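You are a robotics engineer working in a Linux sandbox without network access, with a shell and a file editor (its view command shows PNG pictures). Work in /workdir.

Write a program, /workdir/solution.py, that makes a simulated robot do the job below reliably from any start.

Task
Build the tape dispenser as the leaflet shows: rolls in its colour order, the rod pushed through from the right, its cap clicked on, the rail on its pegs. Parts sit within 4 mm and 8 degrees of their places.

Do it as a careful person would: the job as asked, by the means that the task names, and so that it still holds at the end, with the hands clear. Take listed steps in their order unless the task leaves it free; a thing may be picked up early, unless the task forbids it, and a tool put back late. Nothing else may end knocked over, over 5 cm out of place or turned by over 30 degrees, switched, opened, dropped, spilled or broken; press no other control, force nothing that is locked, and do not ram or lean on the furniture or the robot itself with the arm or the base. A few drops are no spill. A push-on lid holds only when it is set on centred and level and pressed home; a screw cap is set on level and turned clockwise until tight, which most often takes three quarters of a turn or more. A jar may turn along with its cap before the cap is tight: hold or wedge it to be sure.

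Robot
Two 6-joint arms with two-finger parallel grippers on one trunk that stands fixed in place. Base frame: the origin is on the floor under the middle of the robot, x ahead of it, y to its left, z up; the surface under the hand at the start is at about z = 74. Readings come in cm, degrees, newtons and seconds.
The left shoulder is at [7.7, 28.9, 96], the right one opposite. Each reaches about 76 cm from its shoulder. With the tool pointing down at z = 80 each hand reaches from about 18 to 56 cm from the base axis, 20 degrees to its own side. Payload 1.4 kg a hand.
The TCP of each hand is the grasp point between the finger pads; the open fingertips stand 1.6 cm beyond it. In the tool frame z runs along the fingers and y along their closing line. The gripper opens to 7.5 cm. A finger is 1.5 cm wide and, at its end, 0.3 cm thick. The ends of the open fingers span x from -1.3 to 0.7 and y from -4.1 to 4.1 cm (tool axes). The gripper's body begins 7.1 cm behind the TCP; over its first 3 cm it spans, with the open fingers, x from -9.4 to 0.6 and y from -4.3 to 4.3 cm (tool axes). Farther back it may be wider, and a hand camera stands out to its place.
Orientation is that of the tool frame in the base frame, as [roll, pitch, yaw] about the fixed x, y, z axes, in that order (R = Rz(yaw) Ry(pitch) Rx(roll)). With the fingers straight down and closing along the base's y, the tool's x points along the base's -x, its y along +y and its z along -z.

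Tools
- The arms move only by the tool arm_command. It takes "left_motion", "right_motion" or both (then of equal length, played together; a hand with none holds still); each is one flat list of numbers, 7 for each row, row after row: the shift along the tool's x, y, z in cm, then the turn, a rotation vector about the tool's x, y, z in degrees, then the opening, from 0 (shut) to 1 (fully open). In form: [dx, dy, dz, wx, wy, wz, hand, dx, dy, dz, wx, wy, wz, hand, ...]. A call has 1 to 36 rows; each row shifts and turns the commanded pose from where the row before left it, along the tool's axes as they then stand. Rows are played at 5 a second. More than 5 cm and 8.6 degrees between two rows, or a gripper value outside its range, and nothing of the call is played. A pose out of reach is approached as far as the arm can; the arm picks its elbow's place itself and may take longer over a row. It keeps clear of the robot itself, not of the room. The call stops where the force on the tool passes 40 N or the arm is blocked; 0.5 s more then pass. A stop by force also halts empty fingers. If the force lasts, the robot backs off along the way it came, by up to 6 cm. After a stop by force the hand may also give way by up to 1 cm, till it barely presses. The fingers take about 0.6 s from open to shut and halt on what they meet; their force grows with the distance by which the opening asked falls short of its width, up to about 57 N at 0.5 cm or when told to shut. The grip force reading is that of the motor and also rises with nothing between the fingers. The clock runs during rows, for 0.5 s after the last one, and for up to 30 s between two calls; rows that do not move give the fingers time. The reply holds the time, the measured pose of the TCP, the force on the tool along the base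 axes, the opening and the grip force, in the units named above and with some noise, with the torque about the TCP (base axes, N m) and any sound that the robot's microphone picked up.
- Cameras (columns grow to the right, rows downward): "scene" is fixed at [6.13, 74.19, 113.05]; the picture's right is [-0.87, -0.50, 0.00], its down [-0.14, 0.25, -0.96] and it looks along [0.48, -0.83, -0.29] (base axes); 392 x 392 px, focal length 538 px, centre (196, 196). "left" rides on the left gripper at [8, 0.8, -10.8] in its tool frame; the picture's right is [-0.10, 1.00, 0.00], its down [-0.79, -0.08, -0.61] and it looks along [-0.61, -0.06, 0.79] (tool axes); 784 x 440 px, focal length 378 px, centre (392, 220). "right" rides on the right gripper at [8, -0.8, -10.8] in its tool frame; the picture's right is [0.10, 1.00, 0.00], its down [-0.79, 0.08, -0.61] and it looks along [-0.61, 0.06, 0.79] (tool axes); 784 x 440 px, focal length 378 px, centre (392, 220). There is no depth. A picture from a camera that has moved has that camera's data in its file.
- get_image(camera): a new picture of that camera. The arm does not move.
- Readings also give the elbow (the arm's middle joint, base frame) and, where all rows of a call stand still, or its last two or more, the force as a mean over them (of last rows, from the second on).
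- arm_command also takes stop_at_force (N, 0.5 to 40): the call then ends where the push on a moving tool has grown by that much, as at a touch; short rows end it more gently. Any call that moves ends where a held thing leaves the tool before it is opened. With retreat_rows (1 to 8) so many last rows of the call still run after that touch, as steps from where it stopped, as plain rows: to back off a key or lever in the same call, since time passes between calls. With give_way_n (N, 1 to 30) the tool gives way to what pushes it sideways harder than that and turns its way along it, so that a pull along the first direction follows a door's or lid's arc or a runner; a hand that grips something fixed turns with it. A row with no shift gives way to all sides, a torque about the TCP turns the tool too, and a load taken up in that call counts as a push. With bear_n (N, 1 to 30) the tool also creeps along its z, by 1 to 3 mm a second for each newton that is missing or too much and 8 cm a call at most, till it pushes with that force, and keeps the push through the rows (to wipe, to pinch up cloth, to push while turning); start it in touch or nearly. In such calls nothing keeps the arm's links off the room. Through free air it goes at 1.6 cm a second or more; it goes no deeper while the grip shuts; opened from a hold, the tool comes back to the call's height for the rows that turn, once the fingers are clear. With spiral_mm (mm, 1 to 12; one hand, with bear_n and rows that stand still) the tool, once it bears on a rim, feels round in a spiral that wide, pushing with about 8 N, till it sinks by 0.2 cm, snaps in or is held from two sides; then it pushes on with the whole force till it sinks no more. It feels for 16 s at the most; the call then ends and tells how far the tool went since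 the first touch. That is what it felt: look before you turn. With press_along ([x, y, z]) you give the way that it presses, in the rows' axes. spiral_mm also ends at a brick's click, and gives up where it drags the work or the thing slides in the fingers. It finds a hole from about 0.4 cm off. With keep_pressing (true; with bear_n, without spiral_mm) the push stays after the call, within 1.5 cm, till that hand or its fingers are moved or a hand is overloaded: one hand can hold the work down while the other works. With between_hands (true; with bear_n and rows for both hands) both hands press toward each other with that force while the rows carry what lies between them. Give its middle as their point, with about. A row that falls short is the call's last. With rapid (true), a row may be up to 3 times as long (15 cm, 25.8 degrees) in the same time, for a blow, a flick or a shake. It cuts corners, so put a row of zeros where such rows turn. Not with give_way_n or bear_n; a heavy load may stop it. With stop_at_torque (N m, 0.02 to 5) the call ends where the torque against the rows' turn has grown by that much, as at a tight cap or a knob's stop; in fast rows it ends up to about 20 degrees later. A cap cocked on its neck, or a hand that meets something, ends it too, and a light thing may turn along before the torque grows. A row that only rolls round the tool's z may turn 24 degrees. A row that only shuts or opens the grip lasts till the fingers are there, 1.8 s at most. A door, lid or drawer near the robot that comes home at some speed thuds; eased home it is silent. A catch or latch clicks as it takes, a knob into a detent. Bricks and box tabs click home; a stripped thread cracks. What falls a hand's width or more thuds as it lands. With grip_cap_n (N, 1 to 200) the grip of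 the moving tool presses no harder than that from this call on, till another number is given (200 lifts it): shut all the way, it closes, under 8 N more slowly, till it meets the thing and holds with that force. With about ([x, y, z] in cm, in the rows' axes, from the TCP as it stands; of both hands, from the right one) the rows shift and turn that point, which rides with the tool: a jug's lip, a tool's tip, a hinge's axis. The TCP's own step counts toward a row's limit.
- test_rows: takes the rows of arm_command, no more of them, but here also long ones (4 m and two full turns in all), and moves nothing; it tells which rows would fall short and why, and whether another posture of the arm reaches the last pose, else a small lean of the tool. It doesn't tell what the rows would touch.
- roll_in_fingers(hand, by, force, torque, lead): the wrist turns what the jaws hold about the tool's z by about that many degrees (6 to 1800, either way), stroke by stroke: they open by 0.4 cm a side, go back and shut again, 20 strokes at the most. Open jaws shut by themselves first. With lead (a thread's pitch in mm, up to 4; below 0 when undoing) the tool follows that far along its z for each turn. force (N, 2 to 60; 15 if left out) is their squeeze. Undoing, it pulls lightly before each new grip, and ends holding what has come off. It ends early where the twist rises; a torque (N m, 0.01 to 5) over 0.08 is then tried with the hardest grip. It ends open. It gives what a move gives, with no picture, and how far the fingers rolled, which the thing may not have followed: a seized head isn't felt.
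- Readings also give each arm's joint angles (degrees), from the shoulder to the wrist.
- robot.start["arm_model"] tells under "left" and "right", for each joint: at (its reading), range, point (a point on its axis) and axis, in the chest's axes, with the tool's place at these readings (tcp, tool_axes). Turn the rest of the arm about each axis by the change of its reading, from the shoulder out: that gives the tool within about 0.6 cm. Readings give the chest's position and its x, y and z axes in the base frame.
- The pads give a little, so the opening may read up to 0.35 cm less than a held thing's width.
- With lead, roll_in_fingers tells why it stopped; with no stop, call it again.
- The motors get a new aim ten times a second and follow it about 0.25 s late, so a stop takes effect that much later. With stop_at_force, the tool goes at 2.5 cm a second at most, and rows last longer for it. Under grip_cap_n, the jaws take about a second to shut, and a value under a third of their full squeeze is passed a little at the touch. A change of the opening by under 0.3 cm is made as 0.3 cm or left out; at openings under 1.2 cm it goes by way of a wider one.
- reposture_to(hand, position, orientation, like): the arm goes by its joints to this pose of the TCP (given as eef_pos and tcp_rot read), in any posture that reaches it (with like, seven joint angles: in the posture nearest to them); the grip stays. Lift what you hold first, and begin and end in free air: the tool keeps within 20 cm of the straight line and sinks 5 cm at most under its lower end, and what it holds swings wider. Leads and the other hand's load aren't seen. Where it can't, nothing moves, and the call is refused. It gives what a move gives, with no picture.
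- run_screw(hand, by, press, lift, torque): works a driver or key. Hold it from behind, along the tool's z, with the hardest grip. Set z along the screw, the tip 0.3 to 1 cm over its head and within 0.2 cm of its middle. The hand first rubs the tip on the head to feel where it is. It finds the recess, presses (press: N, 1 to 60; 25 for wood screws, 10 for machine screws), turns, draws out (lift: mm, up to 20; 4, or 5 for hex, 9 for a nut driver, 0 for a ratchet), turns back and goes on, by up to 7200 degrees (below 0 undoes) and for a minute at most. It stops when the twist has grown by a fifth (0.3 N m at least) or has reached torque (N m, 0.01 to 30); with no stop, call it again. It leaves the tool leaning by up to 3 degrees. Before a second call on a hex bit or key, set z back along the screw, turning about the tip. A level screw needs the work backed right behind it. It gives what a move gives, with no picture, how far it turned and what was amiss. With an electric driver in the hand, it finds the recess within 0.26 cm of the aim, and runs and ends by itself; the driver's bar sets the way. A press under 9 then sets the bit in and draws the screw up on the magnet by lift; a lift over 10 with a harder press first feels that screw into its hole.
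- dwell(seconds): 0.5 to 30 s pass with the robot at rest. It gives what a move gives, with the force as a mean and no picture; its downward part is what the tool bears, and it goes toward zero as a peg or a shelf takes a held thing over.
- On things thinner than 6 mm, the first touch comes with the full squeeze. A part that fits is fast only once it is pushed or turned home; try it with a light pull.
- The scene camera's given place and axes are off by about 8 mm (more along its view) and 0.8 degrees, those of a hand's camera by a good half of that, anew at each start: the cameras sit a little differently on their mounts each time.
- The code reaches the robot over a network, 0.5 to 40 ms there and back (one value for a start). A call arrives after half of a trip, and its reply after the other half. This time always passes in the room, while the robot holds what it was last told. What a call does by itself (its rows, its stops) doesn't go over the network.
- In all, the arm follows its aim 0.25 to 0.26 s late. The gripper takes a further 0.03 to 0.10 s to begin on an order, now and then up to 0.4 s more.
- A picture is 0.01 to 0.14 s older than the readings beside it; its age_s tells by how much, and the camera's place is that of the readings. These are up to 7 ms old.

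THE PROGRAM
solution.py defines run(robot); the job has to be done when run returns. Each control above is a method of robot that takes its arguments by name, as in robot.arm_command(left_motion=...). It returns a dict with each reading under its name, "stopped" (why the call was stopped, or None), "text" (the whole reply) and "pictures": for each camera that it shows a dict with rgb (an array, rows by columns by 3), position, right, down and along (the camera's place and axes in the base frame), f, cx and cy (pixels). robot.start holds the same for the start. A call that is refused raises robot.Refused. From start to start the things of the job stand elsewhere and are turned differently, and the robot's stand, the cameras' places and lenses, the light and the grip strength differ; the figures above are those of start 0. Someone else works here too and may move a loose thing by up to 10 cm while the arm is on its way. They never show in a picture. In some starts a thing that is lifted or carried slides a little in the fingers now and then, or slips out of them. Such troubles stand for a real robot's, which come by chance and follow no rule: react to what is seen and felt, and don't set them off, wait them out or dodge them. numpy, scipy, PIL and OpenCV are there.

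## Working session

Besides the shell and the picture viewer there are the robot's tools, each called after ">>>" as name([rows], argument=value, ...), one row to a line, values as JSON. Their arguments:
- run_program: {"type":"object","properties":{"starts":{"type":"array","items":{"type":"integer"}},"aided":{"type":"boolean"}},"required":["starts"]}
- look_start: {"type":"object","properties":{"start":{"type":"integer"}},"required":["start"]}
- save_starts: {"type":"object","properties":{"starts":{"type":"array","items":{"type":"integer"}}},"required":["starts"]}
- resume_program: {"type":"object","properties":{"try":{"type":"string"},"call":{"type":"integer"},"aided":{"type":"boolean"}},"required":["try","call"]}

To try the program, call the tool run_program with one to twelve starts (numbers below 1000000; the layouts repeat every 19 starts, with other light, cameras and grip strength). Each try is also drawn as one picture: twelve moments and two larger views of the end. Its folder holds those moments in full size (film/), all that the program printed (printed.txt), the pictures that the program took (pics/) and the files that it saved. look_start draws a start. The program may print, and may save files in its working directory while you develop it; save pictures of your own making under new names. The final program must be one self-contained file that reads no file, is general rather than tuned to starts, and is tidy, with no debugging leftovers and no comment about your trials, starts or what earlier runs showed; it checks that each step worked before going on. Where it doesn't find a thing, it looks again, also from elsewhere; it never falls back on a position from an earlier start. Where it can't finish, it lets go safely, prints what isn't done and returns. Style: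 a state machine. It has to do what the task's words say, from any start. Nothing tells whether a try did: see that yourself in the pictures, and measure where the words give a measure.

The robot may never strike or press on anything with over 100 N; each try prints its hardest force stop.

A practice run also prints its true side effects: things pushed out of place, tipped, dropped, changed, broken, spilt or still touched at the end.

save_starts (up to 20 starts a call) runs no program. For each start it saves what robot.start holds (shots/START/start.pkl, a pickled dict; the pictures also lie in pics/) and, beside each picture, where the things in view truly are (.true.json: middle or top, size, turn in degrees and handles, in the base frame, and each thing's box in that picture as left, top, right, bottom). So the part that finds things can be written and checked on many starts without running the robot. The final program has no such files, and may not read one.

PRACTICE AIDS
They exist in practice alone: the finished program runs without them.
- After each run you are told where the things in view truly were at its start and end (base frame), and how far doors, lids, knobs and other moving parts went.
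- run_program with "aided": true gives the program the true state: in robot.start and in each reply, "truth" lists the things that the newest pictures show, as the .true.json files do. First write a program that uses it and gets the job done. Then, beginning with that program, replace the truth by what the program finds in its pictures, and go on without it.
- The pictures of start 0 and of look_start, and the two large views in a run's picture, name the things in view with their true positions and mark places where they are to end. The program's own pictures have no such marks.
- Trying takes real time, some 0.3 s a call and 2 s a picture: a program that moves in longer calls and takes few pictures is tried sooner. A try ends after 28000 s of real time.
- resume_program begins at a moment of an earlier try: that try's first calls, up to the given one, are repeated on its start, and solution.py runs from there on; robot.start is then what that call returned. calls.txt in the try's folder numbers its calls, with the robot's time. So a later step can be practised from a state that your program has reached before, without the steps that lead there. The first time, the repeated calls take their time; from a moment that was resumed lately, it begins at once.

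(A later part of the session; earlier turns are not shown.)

```bash
cd /workdir && cat src/c_view.py src/d_fit.py src/e_parts.py
```

```text
# ---------------------------------------------------------------- pictures

GRID = 2.0
BOARD = np.array([17.0, 43.0])
MAT_COLOUR = np.array([101.0, 120.0, 158.0])


def sample(image, uv):
    """Bilinear samples at pixel coordinates; zero outside the picture."""
    points = (uv.reshape(-1, 2) - 0.5).clip(-9999, 9999).astype(np.float32)
    padded = np.zeros((-(-max(len(points), 1) // 1000) * 1000, 2), np.float32)
    padded[:len(points)] = points
    out = cv2.remap(image, padded.reshape(-1, 1000, 2), None, cv2.INTER_LINEAR, borderValue=0)
    return out.reshape((-1,) + image.shape[2:])[:len(points)].reshape(uv.shape[:-1] + image.shape[2:])


def ramp(value, low, high):
    return np.clip((value - low) / (high - low), 0, 1)


def square(size):
    return np.ones((size, size), np.uint8)


class View:
    """One picture of a hand camera, with the camera's pose and the fingers in front of it."""

    def __init__(self, picture):
        self.raw = np.asarray(picture["rgb"])[..., :3].astype(np.float32)
        self.f, self.centre = picture["f"], np.array([picture["cx"], picture["cy"]])
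        self.size = np.array(self.raw.shape[1::-1])
        self.given = frame(square_up(np.array([picture[k] for k in ("right", "down", "along")]).T), picture["position"])
        self.pose, self.fixed, self.fingers, self.tool = None, False, [], None
        self.rgb = self.balanced()
        smooth = np.log(cv2.GaussianBlur(self.rgb, (0, 0), 1.0) + 8)
        self.warm = smooth[..., 0] - smooth[..., 2]
        self.tint = smooth[..., 0] + smooth[..., 2] - 2 * smooth[..., 1]
        self.hue, self.chroma = np.degrees(np.arctan2(self.tint, self.warm)), np.hypot(self.tint, self.warm)
        self.light = smooth[..., 1] - np.log(MAT_COLOUR[1] + 8)
        self.maps = {}

    def stand(self, tool, mount, width):
        """Sets the pose of the hand that took the picture."""
        self.tool, self.pose = tool, tool @ mount
        self.fingers = finger_solids(tool, width) + [(PALM, tool)]

    def balanced(self):
        """The picture scaled so that the mat has about its standard colour."""
        small = cv2.GaussianBlur(self.raw, (0, 0), 2)[::4, ::4] + 4
        r, g, b = cv2.split(small)
        mat = (b > 1.33 * r) & (b > 1.15 * g) & (g > r) & (g < 1.4 * r) & (b > 80)
        if mat.sum() < 300:
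            return self.raw
        gain = (MAT_COLOUR + 4) / np.median(small[mat], axis=0)
        return self.raw * (gain[1] * (gain / gain[1]) ** 0.6).astype(np.float32)

    def map(self, colour):
        """How much each pixel looks like that material, from 0 to 1."""
        if colour not in self.maps:
            self.maps[colour] = COLOURS[colour](self).astype(np.float32)
        return self.maps[colour]

    def hued(self, low, high, chroma):
        half = (high - low) / 2
        return (1 - ramp(np.abs(wrap(self.hue - low - half)), half - 3, half + 3)) * ramp(self.chroma, 0.8 * chroma, 1.2 * chroma)

    def rays(self, uv):
        return np.c_[(uv - self.centre) / self.f, np.ones(len(uv))]

    def project(self, points, pose=None):
        local = apply(inverse(self.pose if pose is None else pose), points)
        return self.centre + self.f * local[..., :2] / np.maximum(local[..., 2:], 0.5)

    def inside(self, uv, border=2):
        return ((uv > border) & (uv < self.size - border)).all(-1)

    def onto(self, uv, z, pose=None):
        """Where the sight lines of these pixels meet the level z."""
        pose = self.pose if pose is None else pose
        rays = self.rays(uv) @ pose[:3, :3].T
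        return pose[:3, 3] + rays * ((z - pose[2, 3]) / np.minimum(rays[:, 2], -1e-3))[:, None]

    def clear(self):
        """The pixels that the hands do not cover."""
        if "clear" not in self.maps:
            mask = np.ones(self.raw.shape[:2], np.uint8)
            for solid, T in self.fingers:
                points = apply(T, solid.points)
                if apply(inverse(self.pose), points)[:, 2].max() > 2:
                    cv2.fillConvexPoly(mask, cv2.convexHull(self.project(points).clip(-9999, 9999).astype(np.int32)), 0)
            self.maps["clear"] = cv2.erode(mask, square(11)).astype(np.float32)
        return self.maps["clear"]

    def hidden(self, points, others=(), margin=0.12, fingers=True):
        """Which points lie behind the fingers or behind one of the (solid, pose) pairs."""
        eye, out = self.pose[:3, 3], np.zeros(len(points), bool)
        rays = points - eye
        rays = rays / np.linalg.norm(rays, axis=1, keepdims=True)
        for solid, T in itertools.chain(self.fingers if fingers else (), others):
            middle = apply(T, solid.centre) - eye
            close = middle @ middle - np.maximum(rays @ middle, 0) ** 2 < (solid.radius + 3 * abs(margin)) ** 2
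            if close.any():
                back = inverse(T)
                out[close] |= solid.blocks(apply(back, eye), apply(back, points[close]), margin)
        return out


def band(value, low, high, soft):
    return ramp(value, low - soft, low + soft) * (1 - ramp(value, high - soft, high + soft))


COLOURS = {
    "mat": lambda v: v.hued(143, 179, 0.24) * (1 - ramp(v.chroma, 0.6, 0.7)) * ramp(v.light, -1.3, -1.0),
    "white": lambda v: band(v.warm, -0.17, 0.24, 0.05) * band(v.tint, -0.17, 0.14, 0.04) * ramp(v.light, -0.6, -0.3),
    "wood": lambda v: np.maximum(v.hued(-22, 20, 0.25), v.hued(-50, 20, 0.13) * ramp(v.raw[..., 0], 240, 250)),
    "glare": lambda v: ramp(v.light, 0.3, 0.5) * (1 - ramp(v.chroma, 0.15, 0.3)),
    "dark": lambda v: band(v.warm, -0.33, 0.33, 0.05) * (1 - ramp(v.light, 0.0, 0.25)),
    "red": lambda v: v.hued(26, 56, 0.42),
    "pink": lambda v: v.hued(56, 93, 0.17),
    "purple": lambda v: v.hued(95, 136, 0.24),
    "blue": lambda v: np.maximum(v.hued(180, 228, 0.2), v.hued(162, 200, 0.62)),
    "green": lambda v: v.hued(234, 292, 0.22),
    "yellow": lambda v: v.hued(298, 338, 0.2),
}


def grid_points(view):
    """Sub-pixel points on the mat's thin bright lines, with the lines' normals."""
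    mat = cv2.morphologyEx((view.map("mat") > 0.5).astype(np.uint8), cv2.MORPH_CLOSE, square(3))
    mat = cv2.erode(mat, square(7), borderValue=0) > 0
    if mat.sum() < 2000:
        return np.zeros((0, 2)), np.zeros((0, 2))
    grey = cv2.GaussianBlur(np.log(view.raw[..., :2].sum(2) + 30), (0, 0), 1.1)
    gx, gy = (cv2.Sobel(grey, cv2.CV_32F, i, 1 - i) / 8 for i in (1, 0))
    xx, xy, yy = (cv2.Sobel(grey, cv2.CV_32F, i, 2 - i) / 4 for i in (2, 1, 0))
    angle = np.arctan2(cv2.GaussianBlur(2 * gx * gy, (0, 0), 3), cv2.GaussianBlur(gx * gx - gy * gy, (0, 0), 3)) / 2
    nx, ny = np.cos(angle), np.sin(angle)
    crest = -(xx * nx * nx + 2 * xy * nx * ny + yy * ny * ny)
    offset = (gx * nx + gy * ny) / np.maximum(crest, 1e-6)
    on = mat & (crest > max(2.6 * np.median(np.abs((xx - yy)[mat])), 0.002)) & (np.abs(offset) < 0.6)
    rows, columns = np.nonzero(on)
    normals = np.c_[nx[on], ny[on]]
    return np.c_[columns, rows] + 0.5 + normals * offset[on][:, None], normals


def grid_fix(view, guess):
    """The camera's pose from the grid, true up to whole cells; None if the grid is not clear."""
    uv, normals = grid_points(view)
    if len(uv) < 200:
        return None
    R, t, rays = guess[:3, :3], guess[:3, 3], view.rays(uv)
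    planes = np.cross(rays, np.c_[-normals[:, 1], normals[:, 0], np.zeros(len(uv))])
    planes /= np.linalg.norm(planes, axis=1, keepdims=True)
    for scale in (0.2, 0.15, 0.1, 0.07, 0.05):
        turned = planes @ R.T
        along = np.abs(turned[:, :2]).argmin(1)
        error, J = turned[np.arange(len(uv)), along], np.cross(turned, EYE[along])[:, 2]
        weighted = J / (1 + (error / scale) ** 2) ** 2
        R = turn(-Z * (weighted @ error) / (weighted @ J + 0.3)) @ R
    keep = (np.abs(error) < 0.17) & (rays @ R[2] < -0.3 * np.linalg.norm(rays, axis=1))
    rays, across = rays[keep], 1 - along[keep]
    if min((across == 0).sum(), (across == 1).sum()) < 50:
        return None
    index = np.arange(len(rays))
    few = np.concatenate([index[across == k][::max(1, (across == k).sum() // 350)] for k in (0, 1)])
    heights = t[2] + np.arange(-2.5, 2.51, 0.1)

    def regularity(rotation):
        d = rays[few] @ rotation.T
        waves = np.exp(-2j * np.pi / GRID * heights[:, None] * d[np.arange(len(few)), across[few]] / d[:, 2])
        sums = np.array([waves[:, across[few] == k].mean(1) for k in (0, 1)])
        i = np.abs(sums).sum(0).argmax()
        return np.abs(sums[:, i]).sum(), rotation, heights[i], -np.angle(sums[:, i]) * GRID / 2 / np.pi

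    def most_regular(rotations):
        return max(map(regularity, rotations), key=lambda result: result[0])

    for tilts in ((0,), np.arange(-4, 5) * 0.026):
        best = most_regular(turn([a, b, 0]) @ R for a in tilts for b in tilts)
        for step in (0.02, 0.01, 0.005):
            for _ in range(4):
                tried = most_regular(turn(s * step * a) @ best[1] for a in EYE for s in (1, -1))
                if tried[0] <= best[0]:
                    break
                best = tried
        if best[0] > 1.7:
            break
    _, R, height, phase = best
    t = np.r_[phase + GRID * np.round((t[:2] - phase) / GRID), height]
    for scale in (5, 4, 3, 2, 1.5, 1, 0.7, 0.5, 0.5):
        d = rays @ R.T
        on_line = t - d * (t[2] / d[:, 2])[:, None]
        on_line[index, across] = np.round(on_line[index, across] / GRID) * GRID
        direction = EYE[1 - across]
        planes = np.cross(on_line - t, direction)
        pixels = view.f / np.linalg.norm((planes @ R)[:, :2], axis=1)
        error = (planes * d).sum(1) * pixels
        J = np.c_[-np.cross(direction, d), np.cross(d, planes)] * pixels[:, None]
        weighted = J.T / (1 + (error / scale) ** 2) ** 2
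        information = weighted @ J + np.diag([1, 1, 1, 100, 100, 100])
        step = -np.linalg.solve(information, weighted @ error)
        t, R = t + step[:3], turn(step[3:]) @ R
    good = np.abs(error) < 1
    clear = min(good[across == k].mean() for k in (0, 1)) > 0.6
    if not clear or np.sqrt(np.diag(np.linalg.inv(information))[:3].max()) > 0.1:
        return None
    return frame(R, t)


def edge_cells(view, pose):
    """By how many cells the pose is off along x and along y, where a rim of the board shows it."""
    mat = cv2.morphologyEx(view.map("mat"), cv2.MORPH_CLOSE, square(3)) * view.clear()
    table = ramp(view.warm, -0.1, 0.1) * view.clear()
    _, labels, stats, _ = cv2.connectedComponentsWithStats((cv2.erode(mat, square(7)) > 0.5).astype(np.uint8))
    u, v = np.meshgrid(np.arange(4, view.size[0], 8), np.arange(4, view.size[1], 8))
    solid = (labels[v, u] > 0) & (stats[labels[v, u], 4] > 2500)
    ground = view.onto(np.c_[u[solid], v[solid]], 0, pose)
    ground = ground[np.linalg.norm(ground - pose[:3, 3], axis=1) < 3 * pose[2, 3]]
    cells = [None, None]
    for k in (0, 1) if len(ground) > 50 else ():
        best = 8.0
        run = np.arange(ground[:, 1 - k].min(), ground[:, 1 - k].max(), 0.5)
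        for sign in (1, -1):
            outer = np.sort(sign * ground[:, k])[-4]
            for rim in 1 + GRID * (np.floor((outer - 1) / GRID) + np.arange(3)):
                points = np.zeros((3, len(run), 3))
                points[..., 1 - k], points[..., k] = run, sign * (rim + np.array([[-0.45], [0.45], [1.5]]))
                uv = view.project(points, pose)
                length = 0.5 * (sample(mat, uv[0]) * (1 - sample(mat, uv[1])) * sample(table, uv[2]) > 0.5).sum()
                if length > best:
                    best, cells[k] = length, int(round(sign * (BOARD[k] - rim) / GRID))
    return cells


# ---------------------------------------------------------------- fitting outlines

def along_path(points, spacing):
    """Evenly spaced points of a polyline, with its direction at each."""
    points = np.asarray(points, float)
    steps = np.diff(points, axis=0)
    lengths = np.maximum(np.linalg.norm(steps, axis=1), 1e-9)
    ends = np.cumsum(lengths)
    count = max(int(ends[-1] / spacing), 1)
    at = (np.arange(count) + 0.5) * ends[-1] / count
    i = np.searchsorted(ends, at)
    directions = steps[i] / lengths[i, None]
    return points[i + 1] - directions * (ends[i] - at)[:, None], directions


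def closed(points):
    return np.vstack([points, points[:1]])


class Shape:
    """A rigid part: convex bodies, and borders of its faces that show as edges.

    A border is a polyline and its face's normal; the face lies to the left of it. The colour
    is one for all, or one for each outlined body.
    """

    def __init__(self, colour, bodies, outlined=(), borders=(), spacing=0.3):
        self.colours, self.spacing = (colour,) if isinstance(colour, str) else colour, spacing
        self.solids = [Solid(points) for points in bodies]
        self.outlined = [self.solids[i] for i in outlined]
        self.points = np.vstack([solid.points for solid in self.solids])
        self.borders = np.zeros((0, 4, 3))
        for path, normal in borders:
            points, directions = along_path(path, spacing)
            normals = np.tile(np.asarray(normal, float), (len(points), 1))
            self.borders = np.vstack([self.borders, np.stack([points, directions, np.cross(normals, directions), normals], 1)])

    def at(self, pose):
        return [(solid, pose) for solid in self.solids]

    def edges(self, view, pose, others):
        """Visible edge points in the part's frame, their outward picture normals, and their body (-1 on borders)."""
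        eye = apply(inverse(pose), view.pose[:3, 3])
        sight = eye - self.borders[:, 0]
        facing = (sight * self.borders[:, 3]).sum(1) > 0.15 * np.linalg.norm(sight, axis=1)
        rows = [self.borders[facing, :3]]
        for solid in self.outlined:
            hull = cv2.convexHull(view.project(apply(pose, solid.points)).astype(np.float32), returnPoints=False).ravel()
            points, directions = along_path(closed(solid.points[hull]), self.spacing)
            rows.append(np.stack([points, directions, solid.centre - points], 1))
        points, directions, inward = np.vstack(rows).transpose(1, 0, 2)
        body = np.repeat(np.arange(len(rows)) - 1, [len(row) for row in rows])
        uv, ahead, within = (view.project(apply(pose, points + 0.01 * d)) for d in (0, directions, inward))
        normals = (ahead - uv)[:, ::-1] * [1, -1]
        normals /= np.maximum(np.linalg.norm(normals, axis=1, keepdims=True), 1e-9)
        normals *= -np.sign(((within - uv) * normals).sum(1, keepdims=True))
        keep = view.inside(uv, 6) & (apply(inverse(view.pose) @ pose, points)[:, 2] > 2)
        if keep.any():
            world = apply(pose, points[keep])
            keep[keep] = ~view.hidden(world, others) & ~view.hidden(world, self.at(pose), -0.03, fingers=False)
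        return points[keep], normals[keep], body[keep]


def edge_candidates(view, colours, uv, normals, body, reach):
    """Offsets along the normals at which the picture has an edge of that material, and their scores."""
    t = np.arange(-reach - 4, reach + 5)
    line = uv[:, None] + t[:, None] * normals[:, None]
    beside = 1.2 * normals[:, None, ::-1] * [1, -1]
    rgb = sum(sample(view.rgb, line + k * beside) for k in (-1, 0, 1)) / 3
    material = np.choose(body.clip(0, len(colours) - 1)[:, None], [sample(view.map(c), line) for c in colours])
    material = np.maximum(material, 0.25 * sample(view.map("glare"), line))

    def moved(values, *offsets):
        return sum(values[:, 4 + k:len(t) - 4 + k] for k in offsets) / len(offsets)

    slope = np.zeros(rgb.shape[:2])
    slope[:, 1:-1] = np.linalg.norm(rgb[:, 2:] - rgb[:, :-2], axis=2)
    before, here, after = (moved(slope, k) for k in (-1, 0, 1))
    step = np.linalg.norm(moved(rgb, 2, 3) - moved(rgb, -2, -3), axis=2)
    contrast = np.minimum(2 * here, step) / (moved(rgb, 0).mean(2) + 40)
    score = contrast ** 2 / (contrast ** 2 + 0.2 ** 2) * (0.15 + 0.85 * moved(material, -3, -4))
    score *= 1 - 0.5 * (body >= 0)[:, None] * moved(material, 3, 4)
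    score *= (here >= before) & (here > after) & view.inside(line[:, 4:-4], 5)
    return t[4:-4] + 0.5 * (after - before) / np.maximum(2 * here - before - after, 1e-6).clip(np.abs(after - before)), score


class Fit:
    """The pose at which a shape's edges match the pictures best, near an expected pose.

    The spread holds the expected error along (cm) and about (degrees) the shape's own axes through the pivot.
    """

    def __init__(self, shape, expected, spread, views, others=(), pivot=(0, 0, 0)):
        self.shape, self.views, self.others, self.pivot = shape, views, others, np.array(pivot, float)
        self.scale = np.r_[spread[:3], np.radians(spread[3:])]
        self.pose, self.state = expected, np.zeros(6)
        self.support, self.count, self.error = 0.0, 0, np.asarray(spread, float)
        if self.measure(None):
            self.guess()
            self.refine((3, 2))
        if self.measure(6):
            self.refine((2, 1.3, 1))
        if self.measure(4):
            self.refine((1, 0.8, 0.8))
            self.judge()

    def measure(self, reach):
        found = []
        for view in self.views:
            points, normals, body = self.shape.edges(view, self.pose, self.others)
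            if len(points):
                T = inverse(view.pose) @ self.pose
                local = apply(T, points)
                pull = np.c_[normals, -(normals * local[:, :2]).sum(1) / local[:, 2]] * view.f / local[:, 2:] @ T[:3, :3]
                J = np.c_[pull, np.cross(points - self.pivot, pull)] * self.scale
                found.append((view, view.project(apply(self.pose, points)), normals, body, J))
        if sum(len(f[1]) for f in found) < 8:
            return False
        self.J, self.step = np.vstack([f[4] for f in found]), np.zeros(6)
        self.reach = reach or int(np.clip(2.5 * np.percentile(np.linalg.norm(self.J, axis=1), 80), 6, 45))
        candidates = [edge_candidates(f[0], self.shape.colours, *f[1:4], self.reach) for f in found]
        self.offsets, self.scores = (np.vstack(c) for c in zip(*candidates))
        return True

    def guess(self):
        """Random search over the whole spread, narrowing round the best matches."""
        random, few = np.random.default_rng(0), slice(None, None, 1 + len(self.J) // 250)
        J, scores, rows = self.J[few], self.scores[few], np.arange(len(self.J[few]))
        best, width = np.zeros((1, 6)), 1.2
        for blur in (self.reach / 7, self.reach / 12, self.reach / 20, 0):
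            blur = max(blur, 1.2)
            shifts = np.arange(-int(2.5 * blur), int(2.5 * blur) + 1)
            padded = np.pad(scores, ((0, 0), (len(shifts), len(shifts))))
            profile = np.max([np.roll(padded, k, 1) * np.exp(-0.5 * (k / blur) ** 2) for k in shifts], axis=0)
            tried = np.vstack([best, best[random.integers(len(best), size=1500)] + width * random.normal(size=(1500, 6))])
            tried *= self.scale > 0
            columns = np.rint(tried @ J.T + self.reach + len(shifts)).astype(int).clip(0, profile.shape[1] - 1)
            merit = profile[rows, columns].mean(1) - 0.006 * (tried ** 2).sum(1)
            best, width = tried[np.argsort(-merit)[:12]], width / 2.5
        self.step = best[0]

    def matches(self, width):
        misses = self.offsets - (self.J @ self.step)[:, None]
        value = self.scores * np.exp(-0.5 * (misses / width) ** 2)
        rows, best = np.arange(len(value)), value.argmax(1)
        return self.offsets[rows, best], value[rows, best]

    def refine(self, widths):
        for width in widths:
            targets, weights = self.matches(width)
            weighted = self.J.T * weights * 0.5
            self.information = weighted @ self.J + np.eye(6)
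            self.step = np.linalg.solve(self.information, weighted @ targets - self.state)
        move = self.step * self.scale
        self.pose = self.pose @ frame(turn(move[3:]), move[:3] + self.pivot) @ shift(*-self.pivot)
        self.state = self.state + self.step

    def judge(self):
        self.count, self.support = len(self.J), float((self.matches(1.2)[1] > 0.2).mean())
        error = np.sqrt(np.diag(np.linalg.inv(self.information))) * self.scale
        self.error = np.r_[error[:3], np.degrees(error[3:])]


# ---------------------------------------------------------------- the hand and the parts

OPEN = 7.5
FINGER_BACK = [(0.57, 0.3, 1.45), (0.57, 0.36, 0.92), (0.57, 0.6, -0.18), (0.57, 0.73, -0.88), (0.57, 0.95, -1.58),
               (0.57, 1.4, -2.58), (0.57, 1.8, -3.58), (0.57, 2.2, -4.58), (0.57, 2.42, -5.08)]
FINGER_BLADE = [(-0.68, 0.03, 1.5), (-1.08, 0.05, 1.12), (-1.53, 0.06, 0.59), (-2.18, 0.08, -0.03),
                (-2.73, 0.11, -0.73), (-3.38, 0.15, -1.38), (-4.08, 0.2, -2.23)]
FINGER = [[(x, y, z) for z, far, thick in levels for x, y in ((0.6, 0), (0.6, thick), (far, 0), (far, 0.3))]
          for levels in ([(1.6, -0.55, 0.3), (-1.2, -3.3, 0.8)], [(-1.2, -3.3, 0.8), (-5.2, -7.0, 2.5), (-7.1, -9.4, 2.6)])]
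FINGER_SOLIDS = {side: [Solid(np.array(points) * [1, side, 1]) for points in FINGER] for side in (1, -1)}
PALM = Solid(box((-9.4, 0.65), (-5.6, 5.6), (-10.5, -6.5)))
WRIST = Solid(apply(shift(x=-4.4) @ spin(X, 90), drum(3.8, -22, -10, 8)))
FOREARM = Solid(box((-26, 4), (-4, 4), (-5, 5)))
CAMERA = Solid(np.vstack([box((7.0, 10.2), (-2, 2), (-13.4, -10)), box((-2,), (-1, 1), (-13.4, -11.5))]))


def finger_solids(tool, width):
    return [(solid, tool @ shift(y=side * width / 2)) for side in (1, -1) for solid in FINGER_SOLIDS[side]]


def hand_solids(tool, width):
    return finger_solids(tool, width) + [(PALM, tool), (WRIST, tool), (CAMERA, tool)]


def finger_outline(width):
    borders = []
    for side in (1, -1):
        back, blade = (np.array(path) * [1, side, 1] + side * width / 2 * Y for path in (FINGER_BACK, FINGER_BLADE))
        borders += [(back[::-side], X), (blade[::side], -side * Y)]
    return Shape("dark", [PALM.points - 9 * Z], borders=borders, spacing=0.15)


def rectangle(x, y, z):
    return closed(np.array([(-x, -y, z), (x, -y, z), (x, y, z), (-x, y, z)], float))


def bores(radius, half, sides=(1, -1)):
    return [(closed(ring(radius, side * half)[::side]), side * Y) for side in sides]


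# Every part's frame has y along the rod and z up, as the part sits in the finished dispenser.
DECK, PITCH, AXIS_X, AXIS_Z, PEG_X, PEG_Y = 2.6, 3.42, 1.2, 5.12, -3.6, 7.5
TOP, ROLL_Z = AXIS_Z + 3.7, 5.02
SLOTS = PITCH * (2.5 - np.arange(6))
CRADLES = PITCH * (2 - np.arange(5))
LEAN, HINGE = (0.12, 0.04, 0.1, 4, 0.5, 0.5), (0, 0, -3.1)   # how a divider can stand in its slot


def base_shape():
    wings = [[(AXIS_X + side * x, y + d, DECK + z) for x, z in ((0.9, 0), (2.25, 1.25), (2.47, 1.0), (1.5, 0))
              for d in (-1.25, 1.25)] for y in CRADLES for side in (1, -1)]
    pegs = [box((PEG_X - 0.3, PEG_X + 0.3), (y - 0.3, y + 0.3), (DECK, 4.1)) for y in (PEG_Y, -PEG_Y)]
    borders = [(rectangle(4.8, 10.0, DECK - 0.02), Z), ([(-1.75, -8.7, DECK), (-1.75, 8.7, DECK)], Z)]
    borders += [([(AXIS_X - 0.8 * side, y + 0.35 * side, DECK), (AXIS_X + 0.8 * side, y + 0.35 * side, DECK)], Z)
                for y in SLOTS for side in (1, -1)]
    return Shape("white", [box((-4.8, 4.8), (-10, 10), (0, DECK))] + wings + pegs, borders=borders)


def divider_shape():
    corner = 1.4 * np.array([(np.cos(a), np.sin(a)) for a in np.radians(np.arange(0, 91, 18))]) + (1.4, 2.3)
    body = [(side * x, y, z) for x, z in [*corner, (2.8, -3.7)] for side in (1, -1) for y in (-0.25, 0.25)]
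    return Shape("wood", [body], outlined=[0], borders=bores(0.6, 0.25), spacing=0.15)


def roll_shape(colour):
    return Shape(colour, [drum(2.2, -1.25, 1.25, 32)], outlined=[0], borders=bores(1.67, 1.25), spacing=0.2)


BASE, DIVIDER = base_shape(), divider_shape()
CAP = Shape("red", [drum(1.2, -1.1, 1.1)], outlined=[0], borders=bores(0.5, 1.1, [-1, -1]), spacing=0.1)
RAIL = Shape("wood", [box((-0.7, 0.7), (-9, 9), (-1.3, 1.3)), box((-0.15, 0.15), (-8.8, 8.8), (1.3, 1.7))], outlined=[0])
ROD = Shape(("red", "white"), [drum(1.2, -10.7, -8.7), np.vstack([drum(0.38, -8.7, 10.1, 12), ring(0.1, 10.7, 12)]) + 0.17 * Z],
            outlined=[0, 1], spacing=0.2)
ROLL_COLOURS = ("pink", "yellow", "green", "blue", "purple")

# The ways in which each part can rest: its pose over the mat, the turns to try, and the error of such a guess.
HALF_TURN, FULL_TURN = np.arange(0, 180, 5), np.arange(0, 360, 5)
BASE_RESTS = [(shift(), HALF_TURN, (0.7, 0.7, 0, 0, 0, 4))]
DIVIDER_RESTS = [(shift(z=3.7), (0,), (0.8, 0.4, 0.03, 0.5, 0, 2)),
                 (shift(z=3.7), HALF_TURN[::3], (0.5, 0.4, 0.03, 1, 0, 6)),
                 (shift(z=0.25) @ spin(X, 90), FULL_TURN[::3], (0.4, 0.03, 0.4, 1, 8, 1))]
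ROLL_RESTS = [(shift(z=2.4), (0,), (0.8, 0.4, 0.08, 0, 0, 3)),
              (shift(z=2.3), HALF_TURN[::3], (0.5, 0.4, 0.1, 0, 0, 9)),
              (shift(z=1.25) @ spin(X, 90), (0,), (0.4, 0.05, 0.4, 1, 0, 1))]
CAP_RESTS = [(shift(z=1.3), FULL_TURN[:18:3], (0.4, 0.4, 0.1, 0, 0, 12)),
             (shift(z=1.1) @ spin(X, 90), (0,), (0.4, 0.03, 0.4, 0, 0, 0))]
ROD_RESTS = [(shift(z=1.3), FULL_TURN, (0.5, 0.7, 0.3, 1.5, 0, 3))]
RAIL_RESTS = [(shift(z=1.3), HALF_TURN, (0.5, 0.7, 0, 0, 0, 3)),
              (shift(z=0.7) @ spin(Y, 90), FULL_TURN, (0, 0.7, 0.5, 3, 0, 0))]


class Part:
    """A part and what is known of it: its pose on the board and, once built in, its seat on the base.

    Twins are the turns that leave it the same; guises those that leave its outline the same.
    """

    def __init__(self, name, shape, rests, twins=(), guises=(), rack=None):
        self.name, self.shape, self.rests, self.rack = name, shape, rests, rack
        self.twins, self.guises = [shift(), *twins], [shift(), *guises]
        self.pose, self.spread, self.seat, self.place, self.round = None, None, None, None, False
```

```bash
cd /workdir && cat src/f_arm.py src/h_scene.py
```

```text
# ---------------------------------------------------------------- one arm

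FRICTION = np.array([0.23, 0.65, 0.56, 0.35, 0.43, 0.45])   # degrees by which each joint trails its aim
PLAY = 0.15
BOARD_GUESS = (36.0, 0.0, 74.8)


def tool_axes(yaw=0.0, pitch=0.0, roll=0.0):
    """Fingers down with the camera on the near side, then leaned forward, sideways and turned."""
    return spin(Z, yaw) @ spin(X, roll) @ spin(Y, 180 - pitch)


def eased(count):
    return (1 - np.cos(np.pi * np.arange(1, count + 1) / count)) / 2


class Lag:
    """By how many degrees each joint trails its aim: a bias from loads, and friction against its motion."""

    SCATTER = np.array([0.05] * 3 + [0.0027] * 3)   # of the tool, from one stop to the next

    def __init__(self):
        self.bias, self.friction = np.zeros(6), FRICTION.copy()
        self.cov = np.diag(np.repeat([0.5, 0.12], 6)) ** 2

    def at(self, lead):
        return self.bias + self.friction * lead

    def lead(self, lag):
        return np.clip((lag - self.bias) / self.friction, -1, 1)

    def doubt(self, bias, friction=0.0):
        self.cov = self.cov + np.diag(np.repeat([bias, friction], 6)) ** 2

    def learn(self, lead, lag, jacobian):
        """Takes in the lag of the joints that were sliding when a move ended."""
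        spread = np.linalg.pinv(jacobian) * self.SCATTER
        scatter, sliding = spread @ spread.T, np.abs(lead) == 1
        self.cov[:6, :6] += 0.2 * scatter
        H = np.c_[np.eye(6), np.diag(lead)][sliding]
        gain = self.cov @ H.T @ np.linalg.inv(H @ self.cov @ H.T + (scatter + 0.002 * np.eye(6))[sliding][:, sliding])
        step = gain @ (lag - self.at(lead))[sliding]
        self.bias, self.friction = self.bias + step[:6], np.clip(self.friction + step[6:], 0.3 * FRICTION, 2.5 * FRICTION)
        self.cov = self.cov - gain @ H @ self.cov


def send(paths, **options):
    """Plays joint aims and openings on one arm or both; tells why the motion was cut short, if it was."""
    arms = list(paths)
    for first in range(0, len(paths[arms[0]]), 36):
        motions = {arm.hand + "_motion": arm.rows(paths[arm][first:first + 36]) for arm in arms}
        reply = arms[0].robot.arm_command(**motions, **options)
        for arm in arms:
            arm.read(reply)
        for arm in arms: TRACE.append(dict(hand=arm.hand, aims=np.array([p[0] for p in paths[arm][first:first + 36]]), q=arm.q, bias=np.c_[arm.lag.bias, arm.lag.friction], f=reply[arm.hand + "_wrist_force"], t=reply[arm.hand + "_ft_torque"], load=arm.load and arm.load.name, time=reply["time"], text=reply["text"], J=arm.kin.jacobian(arm.q)))  #dev
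        if reply["stopped"] or "short" in reply["text"]:
            note("STOP", reply["stopped"], reply["text"][:200])  #dev
            for arm in arms:
                arm.resync()
            return reply["stopped"] or "fell short"
    return None


class Arm:
    """A hand with its camera. Poses are the true ones, in the board's frame."""

    def __init__(self, robot, hand):
        self.robot, self.hand, self.side = robot, hand, 1 if hand == "left" else -1
        self.kin = Kinematics(robot.start, hand)
        self.cal = Calibration(self.kin, BOARD_GUESS)
        self.q, self.slack, self.mount, self.lag = None, np.zeros(6), None, Lag()
        self.load, self.hold, self.grasp = None, None, None
        self.read(robot.start)
        self.aim, self.opening = self.q, min(self.width, OPEN)

    def read(self, reply):
        roll, pitch, yaw = reply[self.hand + "_tcp_rot"]
        self.reading = shift(*reply[self.hand + "_eef_pos"]) @ spin(Z, yaw) @ spin(Y, pitch) @ spin(X, roll)
        rounded, q = np.array(reply[self.hand + "_joint angles"])[JOINTS], self.kin.inverse(self.reading)
        q = rounded if q is None or np.abs(q - rounded).max() > 3 else q
        if self.q is not None:
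            self.slack = np.clip(self.slack + (q - self.q) / PLAY, -1, 1)
        self.q, self.reply = q, reply
        self.width, self.squeeze = reply[self.hand + "_gripper_width"], reply[self.hand + "_grip_force"]

    def resync(self):
        self.aim = self.q + self.lag.at(0)
        self.lag.doubt(0.5)

    @property
    def pose(self):
        return self.cal.pose(self.q, self.slack)

    def joints(self, pose):
        """Motor angles for a pose, or None if it is not well within reach."""
        q = self.cal.joints(pose)
        if q is None or q[2] < 18 or (q < self.kin.limits[:, 0] + 3).any() or (q > self.kin.limits[:, 1] - 3).any():
            return None
        return q

    def strain(self, q):
        """How awkward a posture is: 0 when easy, about 1 near a limit."""
        room = np.minimum(q - self.kin.limits[:, 0], self.kin.limits[:, 1] - q)
        return (np.maximum(1 - room / 20, 0) ** 2).sum() + max((55 - q[2]) / 37, 0) ** 2

    def solids(self, q=None, width=None):
        """The hand and the forearm."""
        q = self.q if q is None else q
        tool, points, axes = self.kin.chain(q)
        along = unit(points[3] - points[2])
        forearm = inverse(tool) @ frame(np.array([along, axes[2], cross(along, axes[2])]).T, points[3])
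        pose = self.cal.pose(q, self.slack)
        return hand_solids(pose, self.width if width is None else width) + [(FOREARM, pose @ forearm)]

    def rows(self, path):
        numbers = []
        for aim, opening in path:
            step = inverse(self.kin.forward(self.aim)) @ self.kin.forward(aim)
            numbers += [*step[:3, 3], *np.degrees(rotvec(step[:3, :3])), min(max(opening / OPEN, 0), 1)]
            self.aim, self.opening = aim, opening
        return [float(n) for n in numbers]

    def play(self, aims, opening=None, **options):
        opening = self.opening if opening is None else opening
        return send({self: [(aim, opening) for aim in aims]}, **options)

    def led(self, path):
        """Aims that run ahead of a joint path by as much as each joint trails, and the joints' last directions."""
        lead, aims = self.lag.lead(self.aim - self.q), []
        for before, q in zip([self.q, *path], path):
            lead = np.clip(lead + (q - before) / 0.08, -1, 1)
            aims.append(q + self.lag.at(lead))
        return aims, lead

    def follow(self, path, opening=None, free=True, **options):
        """Moves along a joint path and comes to rest. A move in free air teaches the lag."""
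        start, (aims, lead) = self.q, self.led(path)
        stopped = self.play(aims + aims[-1:], opening, **options)
        way = np.abs(self.q - start).max()
        self.lag.doubt(min(0.01 + 0.015 * way, 0.4), min(0.005 + 0.003 * way, 0.06))
        if free and not stopped:
            driven = ((path[-1] - np.array([start, *path])) * lead).max(0) > 0.7
            self.lag.learn(lead * driven, self.aim - self.q, self.kin.jacobian(self.q))
        return stopped

    def swing(self, *goals, opening=None, speed=16.0):
        """Moves every joint evenly to its goal, from one posture to the next."""
        path = []
        for start, goal in zip((self.q, *goals), goals):
            poses = [self.kin.forward(start + s * (goal - start)) for s in np.linspace(0, 1, 7)]
            far, angle = 6 * np.max([apart(a, b) for a, b in zip(poses, poses[1:])], axis=0)
            path += [start + s * (goal - start) for s in eased(int(np.pi / 2 * max(far * 5 / speed, angle / 7)) + 2)]
        return self.follow(path, opening)

    def through(self, poses):
        """The joint path through poses, of which the first is about the present one."""
        path = [self.cal.joints(pose, self.slack) for pose in poses]
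        if any(q is None for q in path):
            raise Trouble("a move is out of reach")
        return [q + (self.q - path[0]) * s for q, s in zip(path, np.linspace(1, 0, len(path)))][1:]

    def line(self, goal, speed=4.0, opening=None, **options):
        return self.follow(self.through([self.pose, *between(self.pose, goal, speed)]), opening, **options)

    def reach(self, goal, tolerance):
        """Goes straight to a pose in free air, again if a load makes the hand fall short of it."""
        for _ in range(4):
            if apart(self.pose, goal)[0] > tolerance:
                self.line(goal)

    def arrive(self, goal, way=-1.5 * Z):
        """Comes to a pose along a way, with a run-up for every joint: only that makes the stop repeatable."""
        start, end = (self.cal.joints(pose) for pose in (shift(*-way) @ goal, goal))
        if start is None or end is None:
            raise Trouble("a move is out of reach")
        side = np.where(end - start > -0.2, 1, -1)
        run, end = side * np.maximum(np.abs(end - start), 1.0), self.cal.joints(goal, side)
        back = end - run - self.q
        path = [self.q + s * back for s in eased(int(np.abs(back).max() / 2) + 2)]
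        return self.follow(path + [end - s * run for s in np.linspace(1, 0, 5)])

    def grip(self, opening, force=200):
        self.play([self.aim], opening, grip_cap_n=force)

    def picture(self):
        view = View(self.robot.get_image(camera=self.hand)["pictures"][self.hand])
        if self.mount is None:
            self.find_mount(view)
        return view

    def find_mount(self, view):
        """Where the camera truly sits on the hand, from the outline of the open fingers."""
        view.pose = inverse(self.reading) @ view.given
        fit = Fit(finger_outline(self.width), np.eye(4), [0.45] * 3 + [0.4] * 3, [view])
        if fit.support > 0.8:
            self.mount = inverse(fit.pose) @ view.pose

    def look(self, free=True):
        """A picture with the camera's true pose. In free air it also teaches the calibration."""
        view, back = self.picture(), inverse(self.mount)
        view.stand(self.pose, self.mount, self.width)
        fix = grid_fix(view, view.pose)
        if fix is not None:
            fix = self.whole_cells(view, fix)
        if fix is not None:
            view.stand(fix @ back, self.mount, self.width)
            view.fixed = True
            if free:
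                self.cal.learn(self.q, self.slack, view.tool)
            self.cal.pin(self.q, self.slack, view.tool)
        return view

    def whole_cells(self, view, fix):
        """Settles which grid cells are in view, by the calibration and by the board's rims."""
        cells = [None, None]
        for _ in range(2 if self.cal.anchor is not None else 0):
            steps = [range(-2, 3) if cell is None else [cell] for cell in cells]
            options = [shift(GRID * i, GRID * j) @ fix for i, j in itertools.product(*steps)]
            misfit = self.cal.misfit(self.q, self.slack, [T @ inverse(self.mount) for T in options])
            best, second = np.sort([*misfit, np.inf])[:2]
            if best < 60 and second > 2 * best + 10:
                return options[misfit.argmin()]
            cells = edge_cells(view, fix)
        cells = edge_cells(view, fix)
        return None if None in cells else shift(GRID * cells[0], GRID * cells[1]) @ fix


# ---------------------------------------------------------------- the scene

LEAFLET = Solid([(x + 0.25 * z, y, z) for x in (19.5, 32) for y in (-32, 30) for z in (-1, 29)])
BESIDE = [Solid(box((-17, 32), (side * 47, side * 75), (-1, 6))) for side in (1, -1)]
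TRUNK = [Solid(box((-20, 13), (-45, 45), (60, 89))), Solid(box((-20, 10), (-45, 45), (89, 105)))]


def lowest(bodies):
    return min(apply(T, solid.points)[:, 2].min() for solid, T in bodies)


def highest(bodies):
    return max(apply(T, solid.points)[:, 2].max() for solid, T in bodies)


class Scene:
    """Both arms and what is known of the things round them."""

    def __init__(self, robot):
        self.left, self.right = self.arms = Arm(robot, "left"), Arm(robot, "right")
        self.racks = []
        self.base = Part("base", BASE, BASE_RESTS, guises=[spin(Z, 180)])
        self.rolls = [Part(colour + " roll", roll_shape(colour), ROLL_RESTS, [spin(Z, 180)], rack=(2.4, 2.8, 1.3))
                      for colour in ROLL_COLOURS]
        self.rod = Part("rod", ROD, ROD_RESTS, rack=(1.0, 8.0, 1.4))
        self.cap = Part("cap", CAP, CAP_RESTS, guises=[spin(Z, a) for a in (90, 180, 270)], rack=(1.3, 1.3, 0.7))
        self.dividers = [Part("divider", DIVIDER, DIVIDER_RESTS, [spin(Z, 180)], rack=(3.2, 0.9, 1.1)) for _ in SLOTS]
        self.rail = Part("rail", RAIL, RAIL_RESTS, [spin(Z, 180)])
        for part in (*self.rolls, self.rod, self.cap):
            part.round = True
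        self.parts = [self.base, *self.rolls, self.rod, self.cap, *self.dividers, self.rail]

    def other(self, arm):
        return self.right if arm is self.left else self.left

    def bodies(self, without=(), racks=True):
        """The solids of all parts whose place is known, and of the racks."""
        return [body for part in self.parts if part.pose is not None and part not in without
                for body in part.shape.at(part.pose)] + self.racks * racks

    def room(self, arm, q, width=None, load=None, alone=False, enough=2.0):
        """The clearance of an arm in a posture, with its load or with a given (part, hold)."""
        part, hold = load or (arm.load, arm.hold)
        *hand, forearm = arm.solids(q, width)
        hand += part.shape.at(arm.cal.pose(q, arm.slack) @ hold) if part else []
        fixed = [(solid, np.eye(4)) for solid in (LEAFLET, *BESIDE)]
        least = clearance(hand + [forearm], self.bodies([part]) + fixed, min(lowest(hand), enough))
        if not alone:
            least = clearance(hand + [forearm], self.other(arm).solids(), least + 2) - 2
        return clearance(hand, [(solid, arm.cal.robot) for solid in TRUNK], least + 1.5) - 1.5

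    def height(self, arm, q):
        """How far the fingers or their load are over the mat."""
        tool = arm.cal.pose(q, arm.slack)
        return lowest(finger_solids(tool, arm.width) + (arm.load.shape.at(tool @ arm.hold) if arm.load else []))

    def passable(self, arm, route, width):
        """Whether the swings from posture to posture keep clear, and high except near their two ends."""
        ends = [(arm.kin.forward(q)[:3, 3], self.room(arm, q, width), self.height(arm, q)) for q in (route[0], route[-1])]
        for a, b in zip(route, route[1:]):
            far, angle = apart(arm.kin.forward(a), arm.kin.forward(b))
            for s in np.linspace(0, 1, int(far / 1.5 + angle / 6) + 3)[1:]:
                q, need, high = a + s * (b - a), 1.5, 9.5
                for tip, room, height in ends:
                    away = arm.kin.forward(q)[:3, 3] - tip
                    need = min(need, room - 0.25 + 0.15 * np.linalg.norm(away))
                    high = min(high, height - 2.5 + np.linalg.norm(away[:2]))
                if self.height(arm, q) < high or self.room(arm, q, width, enough=need + 0.1) < need:
                    return False
        return True

    def nearest(self, arm, pose):
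        """A posture in free air at this pose, or as near to it as the arm reaches."""
        easy = apply(arm.cal.robot, (31, 26 * arm.side, 93))
        for s in np.linspace(0, 1, 11):
            q = arm.joints(frame(pose[:3, :3], pose[:3, 3] + s * (easy - pose[:3, 3])))
            if q is not None and self.room(arm, q) > 1.5:
                return q
        return None

    def travel(self, arm, goal, opening=None):
        """Swings an arm to a posture, over whatever is in the way."""
        if goal is None:
            raise Trouble("a pose is out of reach")
        width = max(arm.width, opening or 0)
        here, there = arm.pose, arm.cal.pose(goal, arm.slack)
        routes = [[]]
        for height in (10.5, 14, 18):
            up, over = (self.nearest(arm, shift(z=max(height - self.height(arm, q), 0)) @ T)
                        for q, T in ((arm.q, here), (goal, there)))
            routes += [[up], [over], [up, over]]
        routes += [[up, self.nearest(arm, self.parked(arm)), over]]
        for route in routes:
            if all(q is not None for q in route) and self.passable(arm, [arm.q, *route, goal], width):
                stopped = arm.swing(*route, goal, opening=opening)
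                if stopped:
                    raise Trouble("the %s arm was stopped on its way: %s" % (arm.hand, stopped))
                return
        raise Trouble("the %s arm has no clear way" % arm.hand)

    def parked(self, arm):
        return arm.cal.robot @ shift(27, 36 * arm.side, 96) @ tool_axes(-30 * arm.side)

    def park(self, arm):
        q = self.nearest(arm, self.parked(arm))
        if q is None or np.abs(q - arm.q).max() > 5:
            self.travel(arm, q)

    def spot(self, x, y, yaw=0.0):
        """A pose on the mat, given by its place before the robot."""
        return flat(*apply(self.left.cal.robot, (x, y, 0))[:2], yaw)

    def look(self, arm, free=True):
        view = arm.look(free)
        view.fingers += self.other(arm).solids()
        KEEP.append(dict(jpg=cv2.imencode('.png', view.raw.astype(np.uint8))[1], f=view.f, pose=view.pose, fixed=view.fixed, tool=view.tool, width=arm.width, hand=arm.hand, parts=[p.pose for p in self.parts]))  #dev
        note('look', len(KEEP) - 1, arm.hand, view.fixed, arm.cal.rest[:3], arm.reply['time'])  #dev
        return view

    def fit(self, part, expected, spread, views, pivot=(0, 0, 0)):
        spread = np.array(spread) * [1, 1, 1, 1, not part.round, 1]
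        return Fit(part.shape, expected, spread, views, self.bodies([part]), pivot)

    def set_base(self, pose):
        self.base.pose = pose
        for part in self.parts:
            if part.seat is not None:
                part.pose = pose @ part.seat

    def best_guise(self, part, guess, spread, views):
        return max((self.fit(part, guess @ guise, spread, views) for guise in part.guises),
                   key=lambda fit: (fit.support - 0.6) * fit.count if fit.support > 0.6 else fit.support - 0.6)

    def search(self, views):
        """Finds in these pictures the parts whose place is not known; each find explains what it hides."""
        fresh = []
        for threshold in (0.75, 0.62, 0.55, 0.5):
            for shape in dict.fromkeys(part.shape for part in self.parts if part.pose is None):
                fresh += self.search_shape(shape, views, threshold)
        for part in fresh:
            part.pose = self.fit(part, part.pose, np.array(part.spread) / 2, views).pose

    def search_shape(self, shape, views, threshold):
        missing = [part for part in self.parts if part.shape is shape and part.pose is None]
        found, finds, part = [], [], missing[0]
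        for unusual, (rest, yaws, spread) in enumerate(part.rests):
            for guess in candidates(views, shape, rest, yaws, (2 if unusual else 3) * len(missing) + 1, self.bodies(racks=False)):
                fit = self.best_guise(part, guess, spread, views)
                found += [(fit.support - 0.08 * bool(unusual), fit.pose, spread)] * (fit.count > 50)
        for support, pose, spread in sorted(found, key=lambda item: -item[0]):
            if missing and support > threshold and clearance(shape.at(pose), self.bodies(racks=False), 0) > -0.2:
                finds.append(missing.pop())
                finds[-1].pose, finds[-1].spread = pose, spread
                note("found", part.name, pose[:3, 3], round(yaw_of(pose), 1), support, threshold)  #dev
        return finds
```

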